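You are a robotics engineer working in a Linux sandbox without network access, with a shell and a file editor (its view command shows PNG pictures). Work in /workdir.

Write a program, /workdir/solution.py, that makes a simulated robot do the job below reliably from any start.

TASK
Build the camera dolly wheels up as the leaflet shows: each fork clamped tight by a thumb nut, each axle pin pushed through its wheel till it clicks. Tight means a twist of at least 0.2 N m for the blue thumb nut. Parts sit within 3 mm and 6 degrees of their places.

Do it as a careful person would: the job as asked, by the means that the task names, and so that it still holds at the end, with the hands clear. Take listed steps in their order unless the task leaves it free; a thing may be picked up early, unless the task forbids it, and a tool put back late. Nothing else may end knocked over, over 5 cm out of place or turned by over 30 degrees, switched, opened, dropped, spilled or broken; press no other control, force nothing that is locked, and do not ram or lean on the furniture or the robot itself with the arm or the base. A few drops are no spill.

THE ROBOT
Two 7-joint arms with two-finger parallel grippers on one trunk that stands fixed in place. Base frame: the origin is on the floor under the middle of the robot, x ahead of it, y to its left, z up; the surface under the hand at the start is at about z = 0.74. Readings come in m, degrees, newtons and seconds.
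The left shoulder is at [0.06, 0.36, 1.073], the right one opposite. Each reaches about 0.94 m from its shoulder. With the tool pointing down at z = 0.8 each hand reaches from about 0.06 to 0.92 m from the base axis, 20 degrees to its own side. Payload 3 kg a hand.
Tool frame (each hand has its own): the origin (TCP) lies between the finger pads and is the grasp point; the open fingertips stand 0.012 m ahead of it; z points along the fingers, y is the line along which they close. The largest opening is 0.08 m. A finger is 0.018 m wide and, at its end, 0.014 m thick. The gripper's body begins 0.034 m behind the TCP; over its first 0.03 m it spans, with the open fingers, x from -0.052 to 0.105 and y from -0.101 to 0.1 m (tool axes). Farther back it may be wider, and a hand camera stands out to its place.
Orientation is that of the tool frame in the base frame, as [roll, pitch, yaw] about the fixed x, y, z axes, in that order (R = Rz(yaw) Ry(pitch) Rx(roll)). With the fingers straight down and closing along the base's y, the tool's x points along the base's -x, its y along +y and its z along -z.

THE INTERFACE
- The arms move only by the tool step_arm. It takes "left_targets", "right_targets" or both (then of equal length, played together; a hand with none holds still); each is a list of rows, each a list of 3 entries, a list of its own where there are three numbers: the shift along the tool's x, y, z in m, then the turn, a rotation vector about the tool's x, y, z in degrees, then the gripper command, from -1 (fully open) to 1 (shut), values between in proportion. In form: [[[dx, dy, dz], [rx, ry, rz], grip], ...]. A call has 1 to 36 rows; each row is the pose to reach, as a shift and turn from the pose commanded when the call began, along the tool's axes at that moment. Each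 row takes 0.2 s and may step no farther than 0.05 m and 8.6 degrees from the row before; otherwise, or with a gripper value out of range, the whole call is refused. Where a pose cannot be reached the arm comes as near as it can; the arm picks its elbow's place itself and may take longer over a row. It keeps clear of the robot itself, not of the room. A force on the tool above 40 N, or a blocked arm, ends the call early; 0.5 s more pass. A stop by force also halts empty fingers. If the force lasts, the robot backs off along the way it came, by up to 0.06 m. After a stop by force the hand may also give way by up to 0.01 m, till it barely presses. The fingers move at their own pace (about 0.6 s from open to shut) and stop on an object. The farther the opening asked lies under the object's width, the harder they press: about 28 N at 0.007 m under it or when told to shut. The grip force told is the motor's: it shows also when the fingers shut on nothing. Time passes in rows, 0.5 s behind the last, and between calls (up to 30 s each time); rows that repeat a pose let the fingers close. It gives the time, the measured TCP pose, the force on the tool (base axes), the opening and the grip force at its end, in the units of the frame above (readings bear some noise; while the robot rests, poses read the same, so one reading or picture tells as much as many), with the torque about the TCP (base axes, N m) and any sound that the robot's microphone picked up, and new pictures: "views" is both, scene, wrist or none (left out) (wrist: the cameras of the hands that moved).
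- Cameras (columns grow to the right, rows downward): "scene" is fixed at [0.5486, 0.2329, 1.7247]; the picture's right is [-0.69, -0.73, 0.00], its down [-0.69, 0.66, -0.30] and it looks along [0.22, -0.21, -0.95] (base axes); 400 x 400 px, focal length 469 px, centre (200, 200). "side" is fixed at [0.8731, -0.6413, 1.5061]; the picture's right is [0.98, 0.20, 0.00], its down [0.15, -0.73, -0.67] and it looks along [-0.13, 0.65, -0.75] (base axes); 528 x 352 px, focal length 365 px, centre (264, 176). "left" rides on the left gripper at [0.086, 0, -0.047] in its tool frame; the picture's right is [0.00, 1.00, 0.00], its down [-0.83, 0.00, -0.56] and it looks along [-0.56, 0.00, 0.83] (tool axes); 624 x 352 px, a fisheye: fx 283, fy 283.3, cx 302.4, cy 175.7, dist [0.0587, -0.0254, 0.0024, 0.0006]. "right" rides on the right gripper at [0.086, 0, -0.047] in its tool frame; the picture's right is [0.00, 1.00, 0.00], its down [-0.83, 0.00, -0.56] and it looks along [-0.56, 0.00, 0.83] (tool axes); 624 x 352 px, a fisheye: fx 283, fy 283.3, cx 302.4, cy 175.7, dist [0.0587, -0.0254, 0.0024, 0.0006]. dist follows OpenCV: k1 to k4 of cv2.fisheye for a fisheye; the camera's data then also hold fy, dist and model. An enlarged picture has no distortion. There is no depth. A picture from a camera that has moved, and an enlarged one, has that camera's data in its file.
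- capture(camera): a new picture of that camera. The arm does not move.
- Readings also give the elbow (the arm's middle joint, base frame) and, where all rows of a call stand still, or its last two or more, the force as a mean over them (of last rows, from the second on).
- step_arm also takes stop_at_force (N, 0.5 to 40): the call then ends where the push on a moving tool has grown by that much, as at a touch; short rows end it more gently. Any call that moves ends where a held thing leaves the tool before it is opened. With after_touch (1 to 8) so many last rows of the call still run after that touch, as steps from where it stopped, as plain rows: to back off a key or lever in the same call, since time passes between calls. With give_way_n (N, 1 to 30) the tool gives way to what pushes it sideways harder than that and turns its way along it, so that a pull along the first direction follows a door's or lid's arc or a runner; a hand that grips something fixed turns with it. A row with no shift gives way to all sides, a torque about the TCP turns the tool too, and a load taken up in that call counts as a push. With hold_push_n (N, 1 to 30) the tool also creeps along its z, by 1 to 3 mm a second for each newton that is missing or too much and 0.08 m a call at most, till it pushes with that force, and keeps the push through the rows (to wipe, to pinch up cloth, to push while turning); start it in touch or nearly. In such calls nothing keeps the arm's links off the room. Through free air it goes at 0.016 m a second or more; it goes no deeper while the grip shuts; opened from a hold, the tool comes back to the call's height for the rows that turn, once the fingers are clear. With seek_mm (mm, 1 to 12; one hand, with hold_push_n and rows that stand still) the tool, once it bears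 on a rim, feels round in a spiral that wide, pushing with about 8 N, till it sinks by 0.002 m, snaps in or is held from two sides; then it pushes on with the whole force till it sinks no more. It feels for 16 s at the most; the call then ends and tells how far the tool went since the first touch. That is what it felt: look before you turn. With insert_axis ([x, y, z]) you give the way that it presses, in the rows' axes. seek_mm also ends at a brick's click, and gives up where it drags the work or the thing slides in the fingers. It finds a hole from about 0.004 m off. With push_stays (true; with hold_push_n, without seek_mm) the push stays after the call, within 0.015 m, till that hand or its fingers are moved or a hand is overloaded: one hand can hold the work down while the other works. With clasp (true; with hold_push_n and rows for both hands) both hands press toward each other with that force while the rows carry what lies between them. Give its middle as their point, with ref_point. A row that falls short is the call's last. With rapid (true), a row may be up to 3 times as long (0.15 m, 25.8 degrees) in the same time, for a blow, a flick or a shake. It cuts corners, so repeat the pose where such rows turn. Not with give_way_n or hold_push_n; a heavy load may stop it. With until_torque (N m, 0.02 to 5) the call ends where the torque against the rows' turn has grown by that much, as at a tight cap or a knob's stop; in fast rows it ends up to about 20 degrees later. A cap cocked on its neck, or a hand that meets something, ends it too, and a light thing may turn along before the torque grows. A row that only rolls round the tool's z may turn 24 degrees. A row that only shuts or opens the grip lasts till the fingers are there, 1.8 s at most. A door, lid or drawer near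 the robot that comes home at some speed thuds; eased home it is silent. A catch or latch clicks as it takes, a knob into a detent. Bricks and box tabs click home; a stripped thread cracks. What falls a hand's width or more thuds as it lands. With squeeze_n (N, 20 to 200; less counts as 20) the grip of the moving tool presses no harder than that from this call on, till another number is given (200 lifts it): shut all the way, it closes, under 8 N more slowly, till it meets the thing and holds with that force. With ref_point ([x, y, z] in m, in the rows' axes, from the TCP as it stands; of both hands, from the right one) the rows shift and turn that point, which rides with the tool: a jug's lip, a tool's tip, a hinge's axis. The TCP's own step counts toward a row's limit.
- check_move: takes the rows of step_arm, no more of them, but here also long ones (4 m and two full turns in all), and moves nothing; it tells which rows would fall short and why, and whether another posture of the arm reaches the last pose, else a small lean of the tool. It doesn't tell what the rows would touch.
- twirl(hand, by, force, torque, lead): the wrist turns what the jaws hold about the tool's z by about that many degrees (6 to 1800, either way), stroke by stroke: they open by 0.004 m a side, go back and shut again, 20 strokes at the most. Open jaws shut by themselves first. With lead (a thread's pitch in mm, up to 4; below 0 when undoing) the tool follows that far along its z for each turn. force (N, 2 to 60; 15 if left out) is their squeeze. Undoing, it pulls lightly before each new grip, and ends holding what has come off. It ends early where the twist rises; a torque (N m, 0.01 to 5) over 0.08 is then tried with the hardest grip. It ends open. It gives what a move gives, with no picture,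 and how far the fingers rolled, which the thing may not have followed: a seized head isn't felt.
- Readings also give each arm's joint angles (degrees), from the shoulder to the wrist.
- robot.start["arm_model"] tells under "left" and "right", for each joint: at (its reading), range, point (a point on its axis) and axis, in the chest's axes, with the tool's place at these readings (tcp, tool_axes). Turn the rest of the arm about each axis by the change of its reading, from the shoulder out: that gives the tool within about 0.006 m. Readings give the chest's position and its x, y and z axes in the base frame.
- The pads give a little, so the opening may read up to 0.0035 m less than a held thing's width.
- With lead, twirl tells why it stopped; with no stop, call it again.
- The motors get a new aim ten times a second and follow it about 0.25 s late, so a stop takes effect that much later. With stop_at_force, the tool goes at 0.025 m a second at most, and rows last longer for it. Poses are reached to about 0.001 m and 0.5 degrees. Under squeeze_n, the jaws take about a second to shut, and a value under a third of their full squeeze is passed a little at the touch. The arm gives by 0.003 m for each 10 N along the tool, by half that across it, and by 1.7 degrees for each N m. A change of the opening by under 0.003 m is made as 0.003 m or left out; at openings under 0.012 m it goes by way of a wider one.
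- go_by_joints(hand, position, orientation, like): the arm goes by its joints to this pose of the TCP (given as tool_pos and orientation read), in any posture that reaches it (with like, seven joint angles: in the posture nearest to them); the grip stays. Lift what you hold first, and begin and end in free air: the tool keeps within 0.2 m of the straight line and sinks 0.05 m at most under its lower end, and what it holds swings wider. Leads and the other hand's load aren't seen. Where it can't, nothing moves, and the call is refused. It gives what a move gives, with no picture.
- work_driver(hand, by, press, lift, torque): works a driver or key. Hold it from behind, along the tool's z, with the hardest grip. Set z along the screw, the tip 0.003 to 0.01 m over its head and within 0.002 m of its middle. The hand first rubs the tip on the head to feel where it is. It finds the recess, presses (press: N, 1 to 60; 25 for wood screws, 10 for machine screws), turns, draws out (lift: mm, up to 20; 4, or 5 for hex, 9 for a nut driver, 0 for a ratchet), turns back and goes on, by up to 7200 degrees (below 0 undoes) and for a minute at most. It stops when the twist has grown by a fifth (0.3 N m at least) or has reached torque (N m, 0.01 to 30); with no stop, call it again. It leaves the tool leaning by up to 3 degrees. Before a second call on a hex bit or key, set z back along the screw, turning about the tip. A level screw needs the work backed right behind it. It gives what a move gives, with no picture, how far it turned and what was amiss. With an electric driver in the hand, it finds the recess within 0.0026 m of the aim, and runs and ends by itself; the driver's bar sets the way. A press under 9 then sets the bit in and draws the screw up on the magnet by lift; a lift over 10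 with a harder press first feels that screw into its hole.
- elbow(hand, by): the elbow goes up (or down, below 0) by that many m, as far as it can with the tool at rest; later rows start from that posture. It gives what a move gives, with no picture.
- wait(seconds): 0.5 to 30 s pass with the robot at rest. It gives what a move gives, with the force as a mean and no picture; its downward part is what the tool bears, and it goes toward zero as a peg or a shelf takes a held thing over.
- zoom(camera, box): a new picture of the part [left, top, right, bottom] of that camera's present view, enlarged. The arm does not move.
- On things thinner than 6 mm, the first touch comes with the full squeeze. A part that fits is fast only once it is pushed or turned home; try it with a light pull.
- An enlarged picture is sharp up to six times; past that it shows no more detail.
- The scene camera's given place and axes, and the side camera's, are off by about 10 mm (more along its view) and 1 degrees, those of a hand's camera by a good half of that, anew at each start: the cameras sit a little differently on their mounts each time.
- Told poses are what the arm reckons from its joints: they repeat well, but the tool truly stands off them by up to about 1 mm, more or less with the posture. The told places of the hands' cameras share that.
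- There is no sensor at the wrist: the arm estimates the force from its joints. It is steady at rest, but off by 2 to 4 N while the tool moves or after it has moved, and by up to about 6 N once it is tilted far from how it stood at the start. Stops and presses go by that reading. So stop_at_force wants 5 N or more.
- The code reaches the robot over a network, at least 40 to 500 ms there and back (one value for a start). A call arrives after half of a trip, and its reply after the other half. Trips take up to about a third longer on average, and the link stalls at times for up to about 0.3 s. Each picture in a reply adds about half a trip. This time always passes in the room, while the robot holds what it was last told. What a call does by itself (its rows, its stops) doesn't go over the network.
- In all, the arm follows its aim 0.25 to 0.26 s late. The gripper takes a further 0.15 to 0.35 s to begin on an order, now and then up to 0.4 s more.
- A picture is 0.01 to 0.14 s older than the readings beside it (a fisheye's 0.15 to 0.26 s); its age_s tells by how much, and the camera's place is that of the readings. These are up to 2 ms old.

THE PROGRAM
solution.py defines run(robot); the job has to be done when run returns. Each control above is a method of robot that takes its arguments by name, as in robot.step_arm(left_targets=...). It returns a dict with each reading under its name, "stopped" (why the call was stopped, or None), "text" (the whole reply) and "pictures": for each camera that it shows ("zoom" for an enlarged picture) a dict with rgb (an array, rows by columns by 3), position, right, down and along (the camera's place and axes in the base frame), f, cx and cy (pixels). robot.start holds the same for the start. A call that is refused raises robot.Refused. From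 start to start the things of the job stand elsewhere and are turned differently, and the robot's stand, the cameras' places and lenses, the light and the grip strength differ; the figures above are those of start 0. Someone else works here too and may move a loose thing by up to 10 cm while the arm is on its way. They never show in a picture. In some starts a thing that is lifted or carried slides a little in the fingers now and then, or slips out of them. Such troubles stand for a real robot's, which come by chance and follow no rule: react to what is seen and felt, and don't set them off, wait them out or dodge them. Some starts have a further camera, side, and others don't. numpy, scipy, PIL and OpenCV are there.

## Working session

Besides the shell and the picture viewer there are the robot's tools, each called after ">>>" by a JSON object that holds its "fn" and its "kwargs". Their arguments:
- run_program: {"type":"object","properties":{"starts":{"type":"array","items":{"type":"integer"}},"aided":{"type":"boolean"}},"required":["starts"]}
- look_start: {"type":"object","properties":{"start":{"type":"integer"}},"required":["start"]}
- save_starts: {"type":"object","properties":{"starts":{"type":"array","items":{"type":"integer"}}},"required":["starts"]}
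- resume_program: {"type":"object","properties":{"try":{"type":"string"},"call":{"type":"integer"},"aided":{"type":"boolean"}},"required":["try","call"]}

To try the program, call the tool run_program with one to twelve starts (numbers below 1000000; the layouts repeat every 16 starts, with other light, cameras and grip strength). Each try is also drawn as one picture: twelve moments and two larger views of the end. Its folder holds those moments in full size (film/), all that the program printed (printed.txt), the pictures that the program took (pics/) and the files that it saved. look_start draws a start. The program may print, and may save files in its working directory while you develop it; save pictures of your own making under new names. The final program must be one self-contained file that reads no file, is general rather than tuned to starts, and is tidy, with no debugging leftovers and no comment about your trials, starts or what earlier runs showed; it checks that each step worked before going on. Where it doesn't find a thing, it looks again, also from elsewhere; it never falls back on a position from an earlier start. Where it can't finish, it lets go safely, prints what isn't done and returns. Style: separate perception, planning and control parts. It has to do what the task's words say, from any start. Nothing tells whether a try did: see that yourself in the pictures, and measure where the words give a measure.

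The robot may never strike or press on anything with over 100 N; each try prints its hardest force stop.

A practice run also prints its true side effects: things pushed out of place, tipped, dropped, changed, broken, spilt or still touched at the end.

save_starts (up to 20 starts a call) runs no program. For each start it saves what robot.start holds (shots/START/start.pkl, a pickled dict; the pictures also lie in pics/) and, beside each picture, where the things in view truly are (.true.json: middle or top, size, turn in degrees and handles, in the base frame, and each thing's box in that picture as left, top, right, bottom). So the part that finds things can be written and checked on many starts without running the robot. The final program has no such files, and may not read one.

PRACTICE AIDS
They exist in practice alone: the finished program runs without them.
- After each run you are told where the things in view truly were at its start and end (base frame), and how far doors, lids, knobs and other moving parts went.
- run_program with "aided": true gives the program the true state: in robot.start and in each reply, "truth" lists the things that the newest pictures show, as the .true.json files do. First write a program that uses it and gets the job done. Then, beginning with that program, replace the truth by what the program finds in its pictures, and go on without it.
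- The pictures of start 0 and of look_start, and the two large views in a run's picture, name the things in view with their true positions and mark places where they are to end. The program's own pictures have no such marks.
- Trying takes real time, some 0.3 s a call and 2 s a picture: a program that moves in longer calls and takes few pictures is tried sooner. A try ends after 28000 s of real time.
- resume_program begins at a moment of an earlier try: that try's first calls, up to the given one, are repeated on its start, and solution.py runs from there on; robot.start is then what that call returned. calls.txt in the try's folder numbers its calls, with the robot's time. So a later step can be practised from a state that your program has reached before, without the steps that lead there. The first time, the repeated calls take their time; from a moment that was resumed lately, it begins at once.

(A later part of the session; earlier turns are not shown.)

>>> {"fn": "run_program", "kwargs": {"starts": [16,17,18,19,20,21,22,23,24,25,26,27], "aided": true}}

```text
start 16: the program ran to its end; ended at 20 s after 12 calls; force stops 0; side effects: none; picture: runs/015_start16/film.png
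truly, at the start (base frame, m): dolly deck middle [0.801, -0.048, 0.75], turned -111.0 degrees; wheel fork middle [0.615, 0.03, 0.761], turned 96.0 degrees; dolly wheel middle [0.864, 0.289, 0.771], turned -153.0 degrees; wheel fork middle [0.62, 0.159, 0.761], turned 80.0 degrees; dolly wheel middle [0.886, 0.244, 0.771], turned -153.0 degrees; wheel fork middle [0.605, -0.089, 0.761], turned -111.0 degrees; dolly wheel middle [0.858, -0.281, 0.771], turned -153.0 degrees; wheel fork middle [0.624, -0.21, 0.761], turned -105.0 degrees; dolly wheel middle [0.881, -0.325, 0.771], turned -153.0 degrees; blue thumb nut middle [0.699, 0.16, 0.748], turned -117.0 degrees; axle pin middle [0.775, 0.221, 0.756], turned -125.0 degrees; blue thumb nut middle [0.687, 0.239, 0.748], turned -118.0 degrees; axle pin middle [0.813, 0.24, 0.756], turned -125.0 degrees; blue thumb nut middle [0.653, -0.375, 0.748], turned -97.0 degrees; axle pin middle [0.774, -0.358, 0.756], turned -124.0 degrees; blue thumb nut middle [0.666, -0.293, 0.748], turned -106.0 degrees
truly, at the end (base frame, m): dolly deck middle [0.801, -0.048, 0.75], turned -111.0 degrees; wheel fork middle [0.615, 0.03, 0.761], turned 96.0 degrees; dolly wheel middle [0.864, 0.289, 0.771], turned -153.0 degrees; wheel fork middle [0.62, 0.159, 0.761], turned 80.0 degrees; dolly wheel middle [0.886, 0.244, 0.771], turned -153.0 degrees; wheel fork middle [0.605, -0.089, 0.761], turned -111.0 degrees; dolly wheel middle [0.858, -0.281, 0.771], turned -153.0 degrees; wheel fork middle [0.624, -0.21, 0.761], turned -105.0 degrees; dolly wheel middle [0.881, -0.325, 0.771], turned -153.0 degrees; blue thumb nut middle [0.699, 0.16, 0.748], turned -117.0 degrees; axle pin middle [0.775, 0.221, 0.756], turned -125.0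 degrees; blue thumb nut middle [0.687, 0.239, 0.748], turned -118.0 degrees; axle pin middle [0.813, 0.24, 0.756], turned -125.0 degrees; blue thumb nut middle [0.653, -0.375, 0.748], turned -97.0 degrees; axle pin middle [0.774, -0.358, 0.756], turned -124.0 degrees; blue thumb nut middle [0.666, -0.293, 0.748], turned -106.0 degrees
-76.59774240697925 [699.78196619 270.         992.27753766]
[ 1.09679390e-01 -6.00000000e-01  7.25625687e-01 -1.99999797e-01
  1.99999797e-01  3.49065850e-04]
-14.161920079417769 [699.78196619  40.         992.27753766]
[ 1.33089136e-01 -2.00000000e-01 -6.08335325e-01  2.00000000e-01
 -8.43669506e-16  6.81611973e-15]
-81.57909757098128 [ 699.78196619 -330.          992.27753766]
[ 0.25535416  0.7         0.96806921  0.34804504 -0.20050768 -0.19361942]
-36.62824663632239 [ 699.78196619 -100.          992.27753766]
[-0.37703336 -0.1        -1.86919814 -0.17563824  0.200169   -0.09663807]

start 17: the program ran to its end; ended at 21 s after 12 calls; force stops 0; side effects: none; picture: runs/015_start17/film.png
truly, at the start (base frame, m): dolly deck middle [0.766, -0.017, 0.75], turned -87.0 degrees; wheel fork middle [0.597, 0.012, 0.761], turned 92.0 degrees; dolly wheel middle [0.834, 0.288, 0.771], turned -172.0 degrees; wheel fork middle [0.622, 0.127, 0.761], turned 79.0 degrees; dolly wheel middle [0.839, 0.238, 0.771], turned -172.0 degrees; wheel fork middle [0.593, -0.107, 0.761], turned -89.0 degrees; dolly wheel middle [0.909, -0.293, 0.771], turned -180.0 degrees; wheel fork middle [0.628, -0.217, 0.761], turned -78.0 degrees; dolly wheel middle [0.91, -0.343, 0.771], turned -180.0 degrees; blue thumb nut middle [0.594, 0.208, 0.748], turned -120.0 degrees; axle pin middle [0.727, 0.254, 0.756], turned -145.0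 degrees; blue thumb nut middle [0.661, 0.28, 0.748], turned -76.0 degrees; axle pin middle [0.768, 0.258, 0.756], turned -145.0 degrees; blue thumb nut middle [0.701, -0.389, 0.748], turned -98.0 degrees; axle pin middle [0.8, -0.324, 0.756], turned -150.0 degrees; blue thumb nut middle [0.733, -0.283, 0.748], turned -68.0 degrees
truly, at the end (base frame, m): dolly deck middle [0.766, -0.017, 0.75], turned -87.0 degrees; wheel fork middle [0.597, 0.012, 0.761], turned 92.0 degrees; dolly wheel middle [0.834, 0.288, 0.771], turned -172.0 degrees; wheel fork middle [0.622, 0.127, 0.761], turned 79.0 degrees; dolly wheel middle [0.839, 0.238, 0.771], turned -172.0 degrees; wheel fork middle [0.593, -0.107, 0.761], turned -89.0 degrees; dolly wheel middle [0.909, -0.293, 0.771], turned -180.0 degrees; wheel fork middle [0.628, -0.217, 0.761], turned -78.0 degrees; dolly wheel middle [0.91, -0.343, 0.771], turned -180.0 degrees; blue thumb nut middle [0.594, 0.208, 0.748], turned -120.0 degrees; axle pin middle [0.727, 0.254, 0.756], turned -145.0 degrees; blue thumb nut middle [0.661, 0.28, 0.748], turned -76.0 degrees; axle pin middle [0.768, 0.258, 0.756], turned -145.0 degrees; blue thumb nut middle [0.701, -0.389, 0.748], turned -98.0 degrees; axle pin middle [0.8, -0.324, 0.756], turned -150.0 degrees; blue thumb nut middle [0.733, -0.283, 0.748], turned -68.0 degrees
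-76.59774240697925 [699.78196619 270.         992.27753766]
[ 0.20618733 -0.6        -0.07480308  0.04821502 -0.0999999  -0.19410132]
-14.161920079417769 [699.78196619  40.         992.27753766]
[ 0.49753687 -0.7         0.41008397 -0.24889167  0.29966099  0.19445548]
-81.57909757098128 [ 699.78196619 -330.          992.27753766]
[ 0.18225596  0.7         0.43453697  0.22410741 -0.10016927 -0.09687604]
-36.62824663632239 [ 699.78196619 -100.          992.27753766]
[ 0.03579875  0.2        -1.044838    0.12436139  0.19991527 -0.09716177]

start 18: the program ran to its end; ended at 25 s after 12 calls; force stops 0; side effects: none; picture: runs/015_start18/film.png
truly, at the start (base frame, m): dolly deck middle [0.782, -0.02, 0.75], turned -89.0 degrees; wheel fork middle [0.604, 0.043, 0.761], turned 98.0 degrees; dolly wheel middle [0.864, 0.267, 0.771], turned 172.0 degrees; wheel fork middle [0.618, 0.153, 0.761], turned 85.0 degrees; dolly wheel middle [0.856, 0.218, 0.771], turned 172.0 degrees; wheel fork middle [0.646, -0.065, 0.761], turned -78.0 degrees; dolly wheel middle [0.922, -0.283, 0.771], turned 177.0 degrees; wheel fork middle [0.645, -0.219, 0.761], turned -82.0 degrees; dolly wheel middle [0.921, -0.333, 0.771], turned 177.0 degrees; blue thumb nut middle [0.606, 0.244, 0.748], turned -93.0 degrees; axle pin middle [0.752, 0.263, 0.756], turned -160.0 degrees; blue thumb nut middle [0.676, 0.159, 0.748], turned -80.0 degrees; axle pin middle [0.794, 0.256, 0.756], turned -160.0 degrees; blue thumb nut middle [0.68, -0.345, 0.748], turned -91.0 degrees; axle pin middle [0.811, -0.308, 0.756], turned -153.0 degrees; blue thumb nut middle [0.606, -0.303, 0.748], turned -119.0 degrees
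truly, at the end (base frame, m): dolly deck middle [0.782, -0.02, 0.75], turned -89.0 degrees; wheel fork middle [0.604, 0.043, 0.761], turned 98.0 degrees; dolly wheel middle [0.864, 0.267, 0.771], turned 172.0 degrees; wheel fork middle [0.618, 0.153, 0.761], turned 85.0 degrees; dolly wheel middle [0.856, 0.218, 0.771], turned 172.0 degrees; wheel fork middle [0.646, -0.065, 0.761], turned -78.0 degrees; dolly wheel middle [0.922, -0.283, 0.771], turned 177.0 degrees; wheel fork middle [0.645, -0.219, 0.761], turned -82.0 degrees; dolly wheel middle [0.921, -0.333, 0.771], turned 177.0 degrees; blue thumb nut middle [0.606, 0.244, 0.748], turned -93.0 degrees; axle pin middle [0.752, 0.263, 0.756], turned -160.0 degrees; blue thumb nut middle [0.676, 0.159, 0.748], turned -80.0 degrees; axle pin middle [0.794, 0.256, 0.756], turned -160.0 degrees; blue thumb nut middle [0.68, -0.345, 0.748], turned -91.0 degrees; axle pin middle [0.811, -0.308, 0.756], turned -153.0 degrees; blue thumb nut middle [0.606, -0.303, 0.748], turned -119.0 degrees
-76.59774240697925 [699.78196619 270.         992.27753766]
[ 0.0610342  -0.1         0.50737435  0.17232229 -0.10025384 -0.29106469]
-14.161920079417769 [699.78196619  40.         992.27753766]
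[ 0.08470476 -0.2        -0.41427618 -0.02410751 -0.09999997  0.09705066]
-81.57909757098128 [ 699.78196619 -330.          992.27753766]
[-0.90926153  0.9         0.26545246  0.27283009  0.09949177 -0.29119965]
-36.62824663632239 [ 699.78196619 -100.          992.27753766]
[ 0.10837532 -0.5        -1.33592671 -0.29642922 -0.10067708  0.3880279 ]

start 19: the program ran to its end; ended at 20 s after 12 calls; force stops 0; side effects: none; picture: runs/015_start19/film.png
truly, at the start (base frame, m): dolly deck middle [0.787, -0.019, 0.75], turned -76.0 degrees; wheel fork middle [0.604, 0.033, 0.761], turned 88.0 degrees; dolly wheel middle [0.919, 0.227, 0.771], turned 168.0 degrees; wheel fork middle [0.618, 0.163, 0.761], turned 98.0 degrees; dolly wheel middle [0.908, 0.179, 0.771], turned 168.0 degrees; wheel fork middle [0.615, -0.098, 0.761], turned -80.0 degrees; dolly wheel middle [0.857, -0.303, 0.771], turned 159.0 degrees; wheel fork middle [0.632, -0.208, 0.761], turned -88.0 degrees; dolly wheel middle [0.84, -0.35, 0.771], turned 159.0 degrees; blue thumb nut middle [0.721, 0.288, 0.748], turned -72.0 degrees; axle pin middle [0.807, 0.231, 0.756], turned -164.0 degrees; blue thumb nut middle [0.697, 0.16, 0.748], turned -85.0 degrees; axle pin middle [0.848, 0.222, 0.756], turned -164.0 degrees; blue thumb nut middle [0.635, -0.362, 0.748], turned -98.0 degrees; axle pin middle [0.744, -0.291, 0.756], turned -172.0 degrees; blue thumb nut middle [0.605, -0.289, 0.748], turned -120.0 degrees
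truly, at the end (base frame, m): dolly deck middle [0.787, -0.019, 0.75], turned -76.0 degrees; wheel fork middle [0.604, 0.033, 0.761], turned 88.0 degrees; dolly wheel middle [0.919, 0.227, 0.771], turned 168.0 degrees; wheel fork middle [0.618, 0.163, 0.761], turned 98.0 degrees; dolly wheel middle [0.908, 0.179, 0.771], turned 168.0 degrees; wheel fork middle [0.615, -0.098, 0.761], turned -80.0 degrees; dolly wheel middle [0.857, -0.303, 0.771], turned 159.0 degrees; wheel fork middle [0.632, -0.208, 0.761], turned -88.0 degrees; dolly wheel middle [0.84, -0.35, 0.771], turned 159.0 degrees; blue thumb nut middle [0.721, 0.288, 0.748], turned -72.0 degrees; axle pin middle [0.807, 0.231, 0.756], turned -164.0 degrees; blue thumb nut middle [0.697, 0.16, 0.748], turned -85.0 degrees; axle pin middle [0.848, 0.222, 0.756], turned -164.0 degrees; blue thumb nut middle [0.635, -0.362, 0.748], turned -98.0 degrees; axle pin middle [0.744, -0.291, 0.756], turned -172.0 degrees; blue thumb nut middle [0.605, -0.289, 0.748], turned -120.0 degrees
-76.59774240697925 [699.78196619 270.         992.27753766]
[-6.42625816e-01 -8.00000000e-01  2.27481182e-02 -7.58077865e-02
  8.46742705e-05 -9.70295420e-02]
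-14.161920079417769 [699.78196619  40.         992.27753766]
[ 8.36488334e-01  3.00000000e-01 -5.36019571e-01 -7.58077865e-02
  8.46742705e-05 -9.70295420e-02]
-81.57909757098128 [ 699.78196619 -330.          992.27753766]
[0.32766991 0.6        0.26467001 0.15144604 0.1003384  0.1938421 ]
-36.62824663632239 [ 699.78196619 -100.          992.27753766]
[ 8.36488334e-01 -1.00000000e-01 -5.36019571e-01 -1.27423001e-01
  5.08045467e-04 -2.91088315e-01]

start 20: the program ran to its end; ended at 21 s after 12 calls; force stops 0; side effects: none; picture: runs/015_start20/film.png
truly, at the start (base frame, m): dolly deck middle [0.809, -0.071, 0.75], turned -94.0 degrees; wheel fork middle [0.634, 0.027, 0.761], turned 82.0 degrees; dolly wheel middle [0.847, 0.251, 0.771], turned -165.0 degrees; wheel fork middle [0.649, 0.143, 0.761], turned 63.0 degrees; dolly wheel middle [0.859, 0.203, 0.771], turned -165.0 degrees; wheel fork middle [0.67, -0.088, 0.761], turned -95.0 degrees; dolly wheel middle [0.875, -0.299, 0.771], turned 177.0 degrees; wheel fork middle [0.641, -0.206, 0.761], turned -117.0 degrees; dolly wheel middle [0.873, -0.349, 0.771], turned 177.0 degrees; blue thumb nut middle [0.644, 0.291, 0.748], turned -64.0 degrees; axle pin middle [0.746, 0.204, 0.756], turned -137.0 degrees; blue thumb nut middle [0.627, 0.228, 0.748], turned -77.0 degrees; axle pin middle [0.787, 0.214, 0.756], turned -137.0 degrees; blue thumb nut middle [0.708, -0.395, 0.748], turned -97.0 degrees; axle pin middle [0.764, -0.323, 0.756], turned -153.0 degrees; blue thumb nut middle [0.705, -0.302, 0.748], turned -101.0 degrees
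truly, at the end (base frame, m): dolly deck middle [0.809, -0.071, 0.75], turned -94.0 degrees; wheel fork middle [0.634, 0.027, 0.761], turned 82.0 degrees; dolly wheel middle [0.847, 0.251, 0.771], turned -165.0 degrees; wheel fork middle [0.649, 0.143, 0.761], turned 63.0 degrees; dolly wheel middle [0.859, 0.203, 0.771], turned -165.0 degrees; wheel fork middle [0.67, -0.088, 0.761], turned -95.0 degrees; dolly wheel middle [0.875, -0.299, 0.771], turned 177.0 degrees; wheel fork middle [0.641, -0.206, 0.761], turned -117.0 degrees; dolly wheel middle [0.873, -0.349, 0.771], turned 177.0 degrees; blue thumb nut middle [0.644, 0.291, 0.748], turned -64.0 degrees; axle pin middle [0.746, 0.204, 0.756], turned -137.0 degrees; blue thumb nut middle [0.627, 0.228, 0.748], turned -77.0 degrees; axle pin middle [0.787, 0.214, 0.756], turned -137.0 degrees; blue thumb nut middle [0.708, -0.395, 0.748], turned -97.0 degrees; axle pin middle [0.764, -0.323, 0.756], turned -153.0 degrees; blue thumb nut middle [0.705, -0.302, 0.748], turned -101.0 degrees
-76.59774240697925 [699.78196619 270.         992.27753766]
[ 5.46182060e-01 -1.00000000e+00  6.28335300e-01 -9.99997715e-02
  2.99999924e-01  2.61799388e-04]
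-14.161920079417769 [699.78196619  40.         992.27753766]
[ 0.30347772 -0.1         0.36169959  0.10356915 -0.0993219   0.38837659]
-81.57909757098128 [ 699.78196619 -330.          992.27753766]
[0.83700996 0.8        0.28860139 0.05144616 0.10016917 0.19392953]
-36.62824663632239 [ 699.78196619 -100.          992.27753766]
[ 8.47047573e-02  0.00000000e+00 -4.14276180e-01  7.58077865e-02
  8.46742705e-05  9.70295420e-02]

start 21: the program ran to its end; ended at 24 s after 12 calls; force stops 0; side effects: none; picture: runs/015_start21/film.png
truly, at the start (base frame, m): dolly deck middle [0.77, -0.005, 0.75], turned -97.0 degrees; wheel fork middle [0.608, 0.018, 0.761], turned 86.0 degrees; dolly wheel middle [0.886, 0.231, 0.771], turned 161.0 degrees; wheel fork middle [0.618, 0.142, 0.761], turned 83.0 degrees; dolly wheel middle [0.869, 0.185, 0.771], turned 161.0 degrees; wheel fork middle [0.62, -0.109, 0.761], turned -89.0 degrees; dolly wheel middle [0.829, -0.205, 0.771], turned -142.0 degrees; wheel fork middle [0.662, -0.229, 0.761], turned -100.0 degrees; dolly wheel middle [0.861, -0.244, 0.771], turned -142.0 degrees; blue thumb nut middle [0.61, 0.235, 0.748], turned -117.0 degrees; axle pin middle [0.775, 0.249, 0.756], turned -171.0 degrees; blue thumb nut middle [0.658, 0.263, 0.748], turned -100.0 degrees; axle pin middle [0.815, 0.234, 0.756], turned -171.0 degrees; blue thumb nut middle [0.721, -0.4, 0.748], turned -63.0 degrees; axle pin middle [0.762, -0.296, 0.756], turned -113.0 degrees; blue thumb nut middle [0.672, -0.303, 0.748], turned -91.0 degrees
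truly, at the end (base frame, m): dolly deck middle [0.77, -0.005, 0.75], turned -97.0 degrees; wheel fork middle [0.608, 0.018, 0.761], turned 86.0 degrees; dolly wheel middle [0.886, 0.231, 0.771], turned 161.0 degrees; wheel fork middle [0.618, 0.142, 0.761], turned 83.0 degrees; dolly wheel middle [0.869, 0.185, 0.771], turned 161.0 degrees; wheel fork middle [0.62, -0.109, 0.761], turned -89.0 degrees; dolly wheel middle [0.829, -0.205, 0.771], turned -142.0 degrees; wheel fork middle [0.662, -0.229, 0.761], turned -100.0 degrees; dolly wheel middle [0.861, -0.244, 0.771], turned -142.0 degrees; blue thumb nut middle [0.61, 0.235, 0.748], turned -117.0 degrees; axle pin middle [0.775, 0.249, 0.756], turned -171.0 degrees; blue thumb nut middle [0.658, 0.263, 0.748], turned -100.0 degrees; axle pin middle [0.815, 0.234, 0.756], turned -171.0 degrees; blue thumb nut middle [0.721, -0.4, 0.748], turned -63.0 degrees; axle pin middle [0.762, -0.296, 0.756], turned -113.0 degrees; blue thumb nut middle [0.672, -0.303, 0.748], turned -91.0 degrees
-76.59774240697925 [699.78196619 270.         992.27753766]
[ 2.79024717e-01 -6.00000000e-01  4.64186790e-02 -1.24192166e-01
 -8.46742809e-05  9.70295540e-02]
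-14.161920079417769 [699.78196619  40.         992.27753766]
[-7.15463199e-01 -1.00000000e-01 -9.84736440e-02 -2.00000000e-01
 -8.43669506e-16 -6.81611973e-15]
-81.57909757098128 [ 699.78196619 -330.          992.27753766]
[ 8.61723781e-01  1.20000000e+00  1.01619278e+00  1.48384284e-01
 -1.69348572e-04 -1.94059120e-01]
-36.62824663632239 [ 699.78196619 -100.          992.27753766]
[-0.5221865  -0.1        -1.28702071  0.1482149  -0.10016927 -0.19401403]

start 22: the program ran to its end; ended at 21 s after 12 calls; force stops 0; side effects: none; picture: runs/015_start22/film.png
truly, at the start (base frame, m): dolly deck middle [0.819, -0.032, 0.75], turned -62.0 degrees; wheel fork middle [0.641, 0.022, 0.761], turned 90.0 degrees; dolly wheel middle [0.855, 0.286, 0.771], turned -166.0 degrees; wheel fork middle [0.596, 0.153, 0.761], turned 89.0 degrees; dolly wheel middle [0.865, 0.238, 0.771], turned -166.0 degrees; wheel fork middle [0.625, -0.087, 0.761], turned -91.0 degrees; dolly wheel middle [0.843, -0.269, 0.771], turned -174.0 degrees; wheel fork middle [0.61, -0.204, 0.761], turned -75.0 degrees; dolly wheel middle [0.849, -0.318, 0.771], turned -174.0 degrees; blue thumb nut middle [0.615, 0.284, 0.748], turned -92.0 degrees; axle pin middle [0.752, 0.241, 0.756], turned -138.0 degrees; blue thumb nut middle [0.685, 0.192, 0.748], turned -87.0 degrees; axle pin middle [0.793, 0.25, 0.756], turned -138.0 degrees; blue thumb nut middle [0.623, -0.306, 0.748], turned -108.0 degrees; axle pin middle [0.737, -0.31, 0.756], turned -145.0 degrees; blue thumb nut middle [0.672, -0.343, 0.748], turned -96.0 degrees
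truly, at the end (base frame, m): dolly deck middle [0.819, -0.032, 0.75], turned -62.0 degrees; wheel fork middle [0.641, 0.022, 0.761], turned 90.0 degrees; dolly wheel middle [0.855, 0.286, 0.771], turned -166.0 degrees; wheel fork middle [0.596, 0.153, 0.761], turned 89.0 degrees; dolly wheel middle [0.865, 0.238, 0.771], turned -166.0 degrees; wheel fork middle [0.625, -0.087, 0.761], turned -91.0 degrees; dolly wheel middle [0.843, -0.269, 0.771], turned -174.0 degrees; wheel fork middle [0.61, -0.204, 0.761], turned -75.0 degrees; dolly wheel middle [0.849, -0.318, 0.771], turned -174.0 degrees; blue thumb nut middle [0.615, 0.284, 0.748], turned -92.0 degrees; axle pin middle [0.752, 0.241, 0.756], turned -138.0 degrees; blue thumb nut middle [0.685, 0.192, 0.748], turned -87.0 degrees; axle pin middle [0.793, 0.25, 0.756], turned -138.0 degrees; blue thumb nut middle [0.623, -0.306, 0.748], turned -108.0 degrees; axle pin middle [0.737, -0.31, 0.756], turned -145.0 degrees; blue thumb nut middle [0.672, -0.343, 0.748], turned -96.0 degrees
-76.59774240697925 [699.78196619 270.         992.27753766]
[ 0.32766991 -0.9         0.26467001 -0.22427676  0.09983057  0.09718288]
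-14.161920079417769 [699.78196619  40.         992.27753766]
[ 6.02517533e-02  6.00000000e-01 -7.29557088e-01 -9.99999746e-02
  9.99999746e-02  8.72664626e-05]
-81.57909757098128 [ 699.78196619 -330.          992.27753766]
[ 0.25483253 -0.2         0.14344825 -0.12402269 -0.20008462  0.09689715]
-36.62824663632239 [ 699.78196619 -100.          992.27753766]
[-0.10935439 -0.1        -0.46266056 -0.14872283  0.1998305   0.19414901]

start 23: the program ran to its end; ended at 24 s after 12 calls; force stops 0; side effects: none; picture: runs/015_start23/film.png
truly, at the start (base frame, m): dolly deck middle [0.788, -0.023, 0.75], turned -94.0 degrees; wheel fork middle [0.638, 0.032, 0.761], turned 82.0 degrees; dolly wheel middle [0.924, 0.215, 0.771], turned 158.0 degrees; wheel fork middle [0.626, 0.138, 0.761], turned 107.0 degrees; dolly wheel middle [0.904, 0.169, 0.771], turned 158.0 degrees; wheel fork middle [0.645, -0.09, 0.761], turned -100.0 degrees; dolly wheel middle [0.858, -0.251, 0.771], turned 169.0 degrees; wheel fork middle [0.59, -0.212, 0.761], turned -89.0 degrees; dolly wheel middle [0.85, -0.3, 0.771], turned 169.0 degrees; blue thumb nut middle [0.734, 0.161, 0.748], turned -111.0 degrees; axle pin middle [0.814, 0.239, 0.756], turned -174.0 degrees; blue thumb nut middle [0.635, 0.241, 0.748], turned -52.0 degrees; axle pin middle [0.852, 0.222, 0.756], turned -174.0 degrees; blue thumb nut middle [0.666, -0.2, 0.748], turned -102.0 degrees; axle pin middle [0.745, -0.26, 0.756], turned -161.0 degrees; blue thumb nut middle [0.638, -0.287, 0.748], turned -80.0 degrees
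truly, at the end (base frame, m): dolly deck middle [0.788, -0.023, 0.75], turned -94.0 degrees; wheel fork middle [0.638, 0.032, 0.761], turned 82.0 degrees; dolly wheel middle [0.924, 0.215, 0.771], turned 158.0 degrees; wheel fork middle [0.626, 0.138, 0.761], turned 107.0 degrees; dolly wheel middle [0.904, 0.169, 0.771], turned 158.0 degrees; wheel fork middle [0.645, -0.09, 0.761], turned -100.0 degrees; dolly wheel middle [0.858, -0.251, 0.771], turned 169.0 degrees; wheel fork middle [0.59, -0.212, 0.761], turned -89.0 degrees; dolly wheel middle [0.85, -0.3, 0.771], turned 169.0 degrees; blue thumb nut middle [0.734, 0.161, 0.748], turned -111.0 degrees; axle pin middle [0.814, 0.239, 0.756], turned -174.0 degrees; blue thumb nut middle [0.635, 0.241, 0.748], turned -52.0 degrees; axle pin middle [0.852, 0.222, 0.756], turned -174.0 degrees; blue thumb nut middle [0.666, -0.2, 0.748], turned -102.0 degrees; axle pin middle [0.745, -0.26, 0.756], turned -161.0 degrees; blue thumb nut middle [0.638, -0.287, 0.748], turned -80.0 degrees
-76.59774240697925 [699.78196619 270.         992.27753766]
[ 0.01212819 -0.2        -0.12318746 -0.02427686  0.09999997  0.09700844]
-14.161920079417769 [699.78196619  40.         992.27753766]
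[-5.93980622e-01  0.00000000e+00  2.40999453e-01 -2.41921896e-02
 -4.14640470e-18  9.70295726e-02]
-81.57909757098128 [ 699.78196619 -330.          992.27753766]
[-3.75729288e-01  0.00000000e+00  1.92354259e-01  5.16155253e-02
  1.69348531e-04  1.94059072e-01]
-36.62824663632239 [ 699.78196619 -100.          992.27753766]
[ 0.76365095 -0.7        -0.65724133  0.04821502 -0.0999999  -0.19410132]

start 24: the program ran to its end; ended at 25 s after 12 calls; force stops 0; side effects: none; picture: runs/015_start24/film.png
truly, at the start (base frame, m): dolly deck middle [0.805, 0.005, 0.75], turned -109.0 degrees; wheel fork middle [0.598, 0.026, 0.761], turned 98.0 degrees; dolly wheel middle [0.861, 0.26, 0.771], turned 150.0 degrees; wheel fork middle [0.632, 0.141, 0.761], turned 107.0 degrees; dolly wheel middle [0.835, 0.217, 0.771], turned 150.0 degrees; wheel fork middle [0.62, -0.105, 0.761], turned -80.0 degrees; dolly wheel middle [0.84, -0.258, 0.771], turned 176.0 degrees; wheel fork middle [0.613, -0.212, 0.761], turned -85.0 degrees; dolly wheel middle [0.838, -0.308, 0.771], turned 176.0 degrees; blue thumb nut middle [0.615, 0.249, 0.748], turned -115.0 degrees; axle pin middle [0.756, 0.298, 0.756], turned 178.0 degrees; blue thumb nut middle [0.664, 0.267, 0.748], turned -84.0 degrees; axle pin middle [0.792, 0.277, 0.756], turned 178.0 degrees; blue thumb nut middle [0.622, -0.296, 0.748], turned -99.0 degrees; axle pin middle [0.729, -0.281, 0.756], turned -154.0 degrees; blue thumb nut middle [0.755, -0.196, 0.748], turned -93.0 degrees
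truly, at the end (base frame, m): dolly deck middle [0.805, 0.005, 0.75], turned -109.0 degrees; wheel fork middle [0.598, 0.026, 0.761], turned 98.0 degrees; dolly wheel middle [0.861, 0.26, 0.771], turned 150.0 degrees; wheel fork middle [0.632, 0.141, 0.761], turned 107.0 degrees; dolly wheel middle [0.835, 0.217, 0.771], turned 150.0 degrees; wheel fork middle [0.62, -0.105, 0.761], turned -80.0 degrees; dolly wheel middle [0.84, -0.258, 0.771], turned 176.0 degrees; wheel fork middle [0.613, -0.212, 0.761], turned -85.0 degrees; dolly wheel middle [0.838, -0.308, 0.771], turned 176.0 degrees; blue thumb nut middle [0.615, 0.249, 0.748], turned -115.0 degrees; axle pin middle [0.756, 0.298, 0.756], turned 178.0 degrees; blue thumb nut middle [0.664, 0.267, 0.748], turned -84.0 degrees; axle pin middle [0.792, 0.277, 0.756], turned 178.0 degrees; blue thumb nut middle [0.622, -0.296, 0.748], turned -99.0 degrees; axle pin middle [0.729, -0.281, 0.756], turned -154.0 degrees; blue thumb nut middle [0.755, -0.196, 0.748], turned -93.0 degrees
-76.59774240697925 [699.78196619 270.         992.27753766]
[ 0.06129501  0.5         0.91968483 -0.02716919  0.1002537  -0.29093792]
-14.161920079417769 [699.78196619  40.         992.27753766]
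[-1.57738767e-01  0.00000000e+00 -2.68601414e-01 -2.24192142e-01
 -1.69348572e-04  9.70294860e-02]
-81.57909757098128 [ 699.78196619 -330.          992.27753766]
[ 0.76469421  0.7         0.99200059  0.1482149  -0.10016927 -0.19401403]
-36.62824663632239 [ 699.78196619 -100.          992.27753766]
[ 8.47047573e-02 -5.00000000e-01 -4.14276180e-01 -9.99999746e-02
  9.99999746e-02  8.72664626e-05]

start 25: the program ran to its end; ended at 21 s after 12 calls; force stops 0; side effects: none; picture: runs/015_start25/film.png
truly, at the start (base frame, m): dolly deck middle [0.792, 0.001, 0.75], turned -73.0 degrees; wheel fork middle [0.624, 0.044, 0.761], turned 91.0 degrees; dolly wheel middle [0.85, 0.281, 0.771], turned -178.0 degrees; wheel fork middle [0.593, 0.165, 0.761], turned 97.0 degrees; dolly wheel middle [0.851, 0.231, 0.771], turned -178.0 degrees; wheel fork middle [0.591, -0.104, 0.761], turned -86.0 degrees; dolly wheel middle [0.858, -0.273, 0.771], turned 147.0 degrees; wheel fork middle [0.666, -0.229, 0.761], turned -90.0 degrees; dolly wheel middle [0.832, -0.316, 0.771], turned 147.0 degrees; blue thumb nut middle [0.591, 0.26, 0.748], turned -87.0 degrees; axle pin middle [0.74, 0.257, 0.756], turned -150.0 degrees; blue thumb nut middle [0.679, 0.295, 0.748], turned -85.0 degrees; axle pin middle [0.782, 0.258, 0.756], turned -150.0 degrees; blue thumb nut middle [0.664, -0.353, 0.748], turned -65.0 degrees; axle pin middle [0.75, -0.24, 0.756], turned 177.0 degrees; blue thumb nut middle [0.59, -0.266, 0.748], turned -83.0 degrees
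truly, at the end (base frame, m): dolly deck middle [0.792, 0.001, 0.75], turned -73.0 degrees; wheel fork middle [0.624, 0.044, 0.761], turned 91.0 degrees; dolly wheel middle [0.85, 0.281, 0.771], turned -178.0 degrees; wheel fork middle [0.593, 0.165, 0.761], turned 97.0 degrees; dolly wheel middle [0.851, 0.231, 0.771], turned -178.0 degrees; wheel fork middle [0.591, -0.104, 0.761], turned -86.0 degrees; dolly wheel middle [0.858, -0.273, 0.771], turned 147.0 degrees; wheel fork middle [0.666, -0.229, 0.761], turned -90.0 degrees; dolly wheel middle [0.832, -0.316, 0.771], turned 147.0 degrees; blue thumb nut middle [0.591, 0.26, 0.748], turned -87.0 degrees; axle pin middle [0.74, 0.257, 0.756], turned -150.0 degrees; blue thumb nut middle [0.679, 0.295, 0.748], turned -85.0 degrees; axle pin middle [0.782, 0.258, 0.756], turned -150.0 degrees; blue thumb nut middle [0.664, -0.353, 0.748], turned -65.0 degrees; axle pin middle [0.75, -0.24, 0.756], turned 177.0 degrees; blue thumb nut middle [0.59, -0.266, 0.748], turned -83.0 degrees
-76.59774240697925 [699.78196619 270.         992.27753766]
[ 0.54618206 -1.4         0.6283353  -0.17597693 -0.1998303  -0.09742065]
-14.161920079417769 [699.78196619  40.         992.27753766]
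[ 0.49701524  0.3        -0.41453699  0.10221415  0.30067528  0.38733988]
-81.57909757098128 [ 699.78196619 -330.          992.27753766]
[ 0.20670896  0.5         0.74981788  0.14872283  0.1998305  -0.19414901]
-36.62824663632239 [ 699.78196619 -100.          992.27753766]
[-5.94241437e-01  8.00000000e-01 -1.71311027e-01  5.33702558e-15
 -3.00000000e-01  6.83108123e-15]

start 26: the program ran to its end; ended at 20 s after 12 calls; force stops 0; side effects: none; picture: runs/015_start26/film.png
truly, at the start (base frame, m): dolly deck middle [0.785, -0.067, 0.75], turned -86.0 degrees; wheel fork middle [0.692, 0.14, 0.761], turned 93.0 degrees; dolly wheel middle [0.913, 0.19, 0.771], turned 167.0 degrees; wheel fork middle [0.599, 0.146, 0.761], turned 105.0 degrees; dolly wheel middle [0.9, 0.141, 0.771], turned 167.0 degrees; wheel fork middle [0.625, -0.093, 0.761], turned -79.0 degrees; dolly wheel middle [0.86, -0.306, 0.771], turned 168.0 degrees; wheel fork middle [0.612, -0.228, 0.761], turned -83.0 degrees; dolly wheel middle [0.85, -0.355, 0.771], turned 168.0 degrees; blue thumb nut middle [0.717, 0.229, 0.748], turned -69.0 degrees; axle pin middle [0.801, 0.196, 0.756], turned -166.0 degrees; blue thumb nut middle [0.796, 0.317, 0.748], turned -57.0 degrees; axle pin middle [0.841, 0.186, 0.756], turned -166.0 degrees; blue thumb nut middle [0.639, -0.366, 0.748], turned -102.0 degrees; axle pin middle [0.746, -0.312, 0.756], turned -163.0 degrees; blue thumb nut middle [0.658, -0.309, 0.748], turned -110.0 degrees
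truly, at the end (base frame, m): dolly deck middle [0.785, -0.067, 0.75], turned -86.0 degrees; wheel fork middle [0.692, 0.14, 0.761], turned 93.0 degrees; dolly wheel middle [0.913, 0.19, 0.771], turned 167.0 degrees; wheel fork middle [0.599, 0.146, 0.761], turned 105.0 degrees; dolly wheel middle [0.9, 0.141, 0.771], turned 167.0 degrees; wheel fork middle [0.625, -0.093, 0.761], turned -79.0 degrees; dolly wheel middle [0.86, -0.306, 0.771], turned 168.0 degrees; wheel fork middle [0.612, -0.228, 0.761], turned -83.0 degrees; dolly wheel middle [0.85, -0.355, 0.771], turned 168.0 degrees; blue thumb nut middle [0.717, 0.229, 0.748], turned -69.0 degrees; axle pin middle [0.801, 0.196, 0.756], turned -166.0 degrees; blue thumb nut middle [0.796, 0.317, 0.748], turned -57.0 degrees; axle pin middle [0.841, 0.186, 0.756], turned -166.0 degrees; blue thumb nut middle [0.639, -0.366, 0.748], turned -102.0 degrees; axle pin middle [0.746, -0.312, 0.756], turned -163.0 degrees; blue thumb nut middle [0.658, -0.309, 0.748], turned -110.0 degrees
-76.59774240697925 [699.78196619 270.         992.27753766]
[-0.47197642 -1.3         1.40509351 -0.15144604  0.1003384  -0.1938421 ]
-14.161920079417769 [699.78196619  40.         992.27753766]
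[ 8.12296145e-01  7.00000000e-01 -4.38989999e-01 -1.51615430e-01
  3.38697020e-04 -1.94058901e-01]
-81.57909757098128 [ 699.78196619 -330.          992.27753766]
[ 8.49655717e-02  1.50000000e+00 -1.96570017e-03  2.24192142e-01
 -1.69348572e-04 -9.70294860e-02]
-36.62824663632239 [ 699.78196619 -100.          992.27753766]
[-0.1582604   0.         -1.09322237  0.02436151  0.19999995 -0.09698725]

start 27: the program ran to its end; ended at 20 s after 12 calls; force stops 0; side effects: none; picture: runs/015_start27/film.png
truly, at the start (base frame, m): dolly deck middle [0.759, -0.032, 0.75], turned -92.0 degrees; wheel fork middle [0.604, 0.02, 0.761], turned 90.0 degrees; dolly wheel middle [0.916, 0.284, 0.771], turned -177.0 degrees; wheel fork middle [0.622, 0.144, 0.761], turned 80.0 degrees; dolly wheel middle [0.917, 0.234, 0.771], turned -177.0 degrees; wheel fork middle [0.604, -0.104, 0.761], turned -85.0 degrees; dolly wheel middle [0.855, -0.218, 0.771], turned -166.0 degrees; wheel fork middle [0.627, -0.222, 0.761], turned -90.0 degrees; dolly wheel middle [0.868, -0.266, 0.771], turned -166.0 degrees; blue thumb nut middle [0.62, 0.259, 0.748], turned -84.0 degrees; axle pin middle [0.806, 0.259, 0.756], turned -149.0 degrees; blue thumb nut middle [0.691, 0.266, 0.748], turned -111.0 degrees; axle pin middle [0.848, 0.26, 0.756], turned -149.0 degrees; blue thumb nut middle [0.621, -0.327, 0.748], turned -63.0 degrees; axle pin middle [0.756, -0.273, 0.756], turned -137.0 degrees; blue thumb nut middle [0.747, -0.374, 0.748], turned -120.0 degrees
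truly, at the end (base frame, m): dolly deck middle [0.759, -0.032, 0.75], turned -92.0 degrees; wheel fork middle [0.604, 0.02, 0.761], turned 90.0 degrees; dolly wheel middle [0.916, 0.284, 0.771], turned -177.0 degrees; wheel fork middle [0.622, 0.144, 0.761], turned 80.0 degrees; dolly wheel middle [0.917, 0.234, 0.771], turned -177.0 degrees; wheel fork middle [0.604, -0.104, 0.761], turned -85.0 degrees; dolly wheel middle [0.855, -0.218, 0.771], turned -166.0 degrees; wheel fork middle [0.627, -0.222, 0.761], turned -90.0 degrees; dolly wheel middle [0.868, -0.266, 0.771], turned -166.0 degrees; blue thumb nut middle [0.62, 0.259, 0.748], turned -84.0 degrees; axle pin middle [0.806, 0.259, 0.756], turned -149.0 degrees; blue thumb nut middle [0.691, 0.266, 0.748], turned -111.0 degrees; axle pin middle [0.848, 0.26, 0.756], turned -149.0 degrees; blue thumb nut middle [0.621, -0.327, 0.748], turned -63.0 degrees; axle pin middle [0.756, -0.273, 0.756], turned -137.0 degrees; blue thumb nut middle [0.747, -0.374, 0.748], turned -120.0 degrees
-76.59774240697925 [699.78196619 270.         992.27753766]
[ 0.37605429 -1.2         0.07061087 -0.07232253 -0.09999977  0.29115198]
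-14.161920079417769 [699.78196619  40.         992.27753766]
[-1.49143897  0.2         0.12029932 -0.02767723 -0.09974565 -0.29123912]
-81.57909757098128 [ 699.78196619 -330.          992.27753766]
[ 0.54644287  1.7         1.04064578  0.34804504 -0.20050768 -0.19361942]
-36.62824663632239 [ 699.78196619 -100.          992.27753766]
[-6.14916376e-02 -2.00000000e-01 -1.48134066e+00 -2.48384188e-01
 -3.38697186e-04  1.94058996e-01]
```

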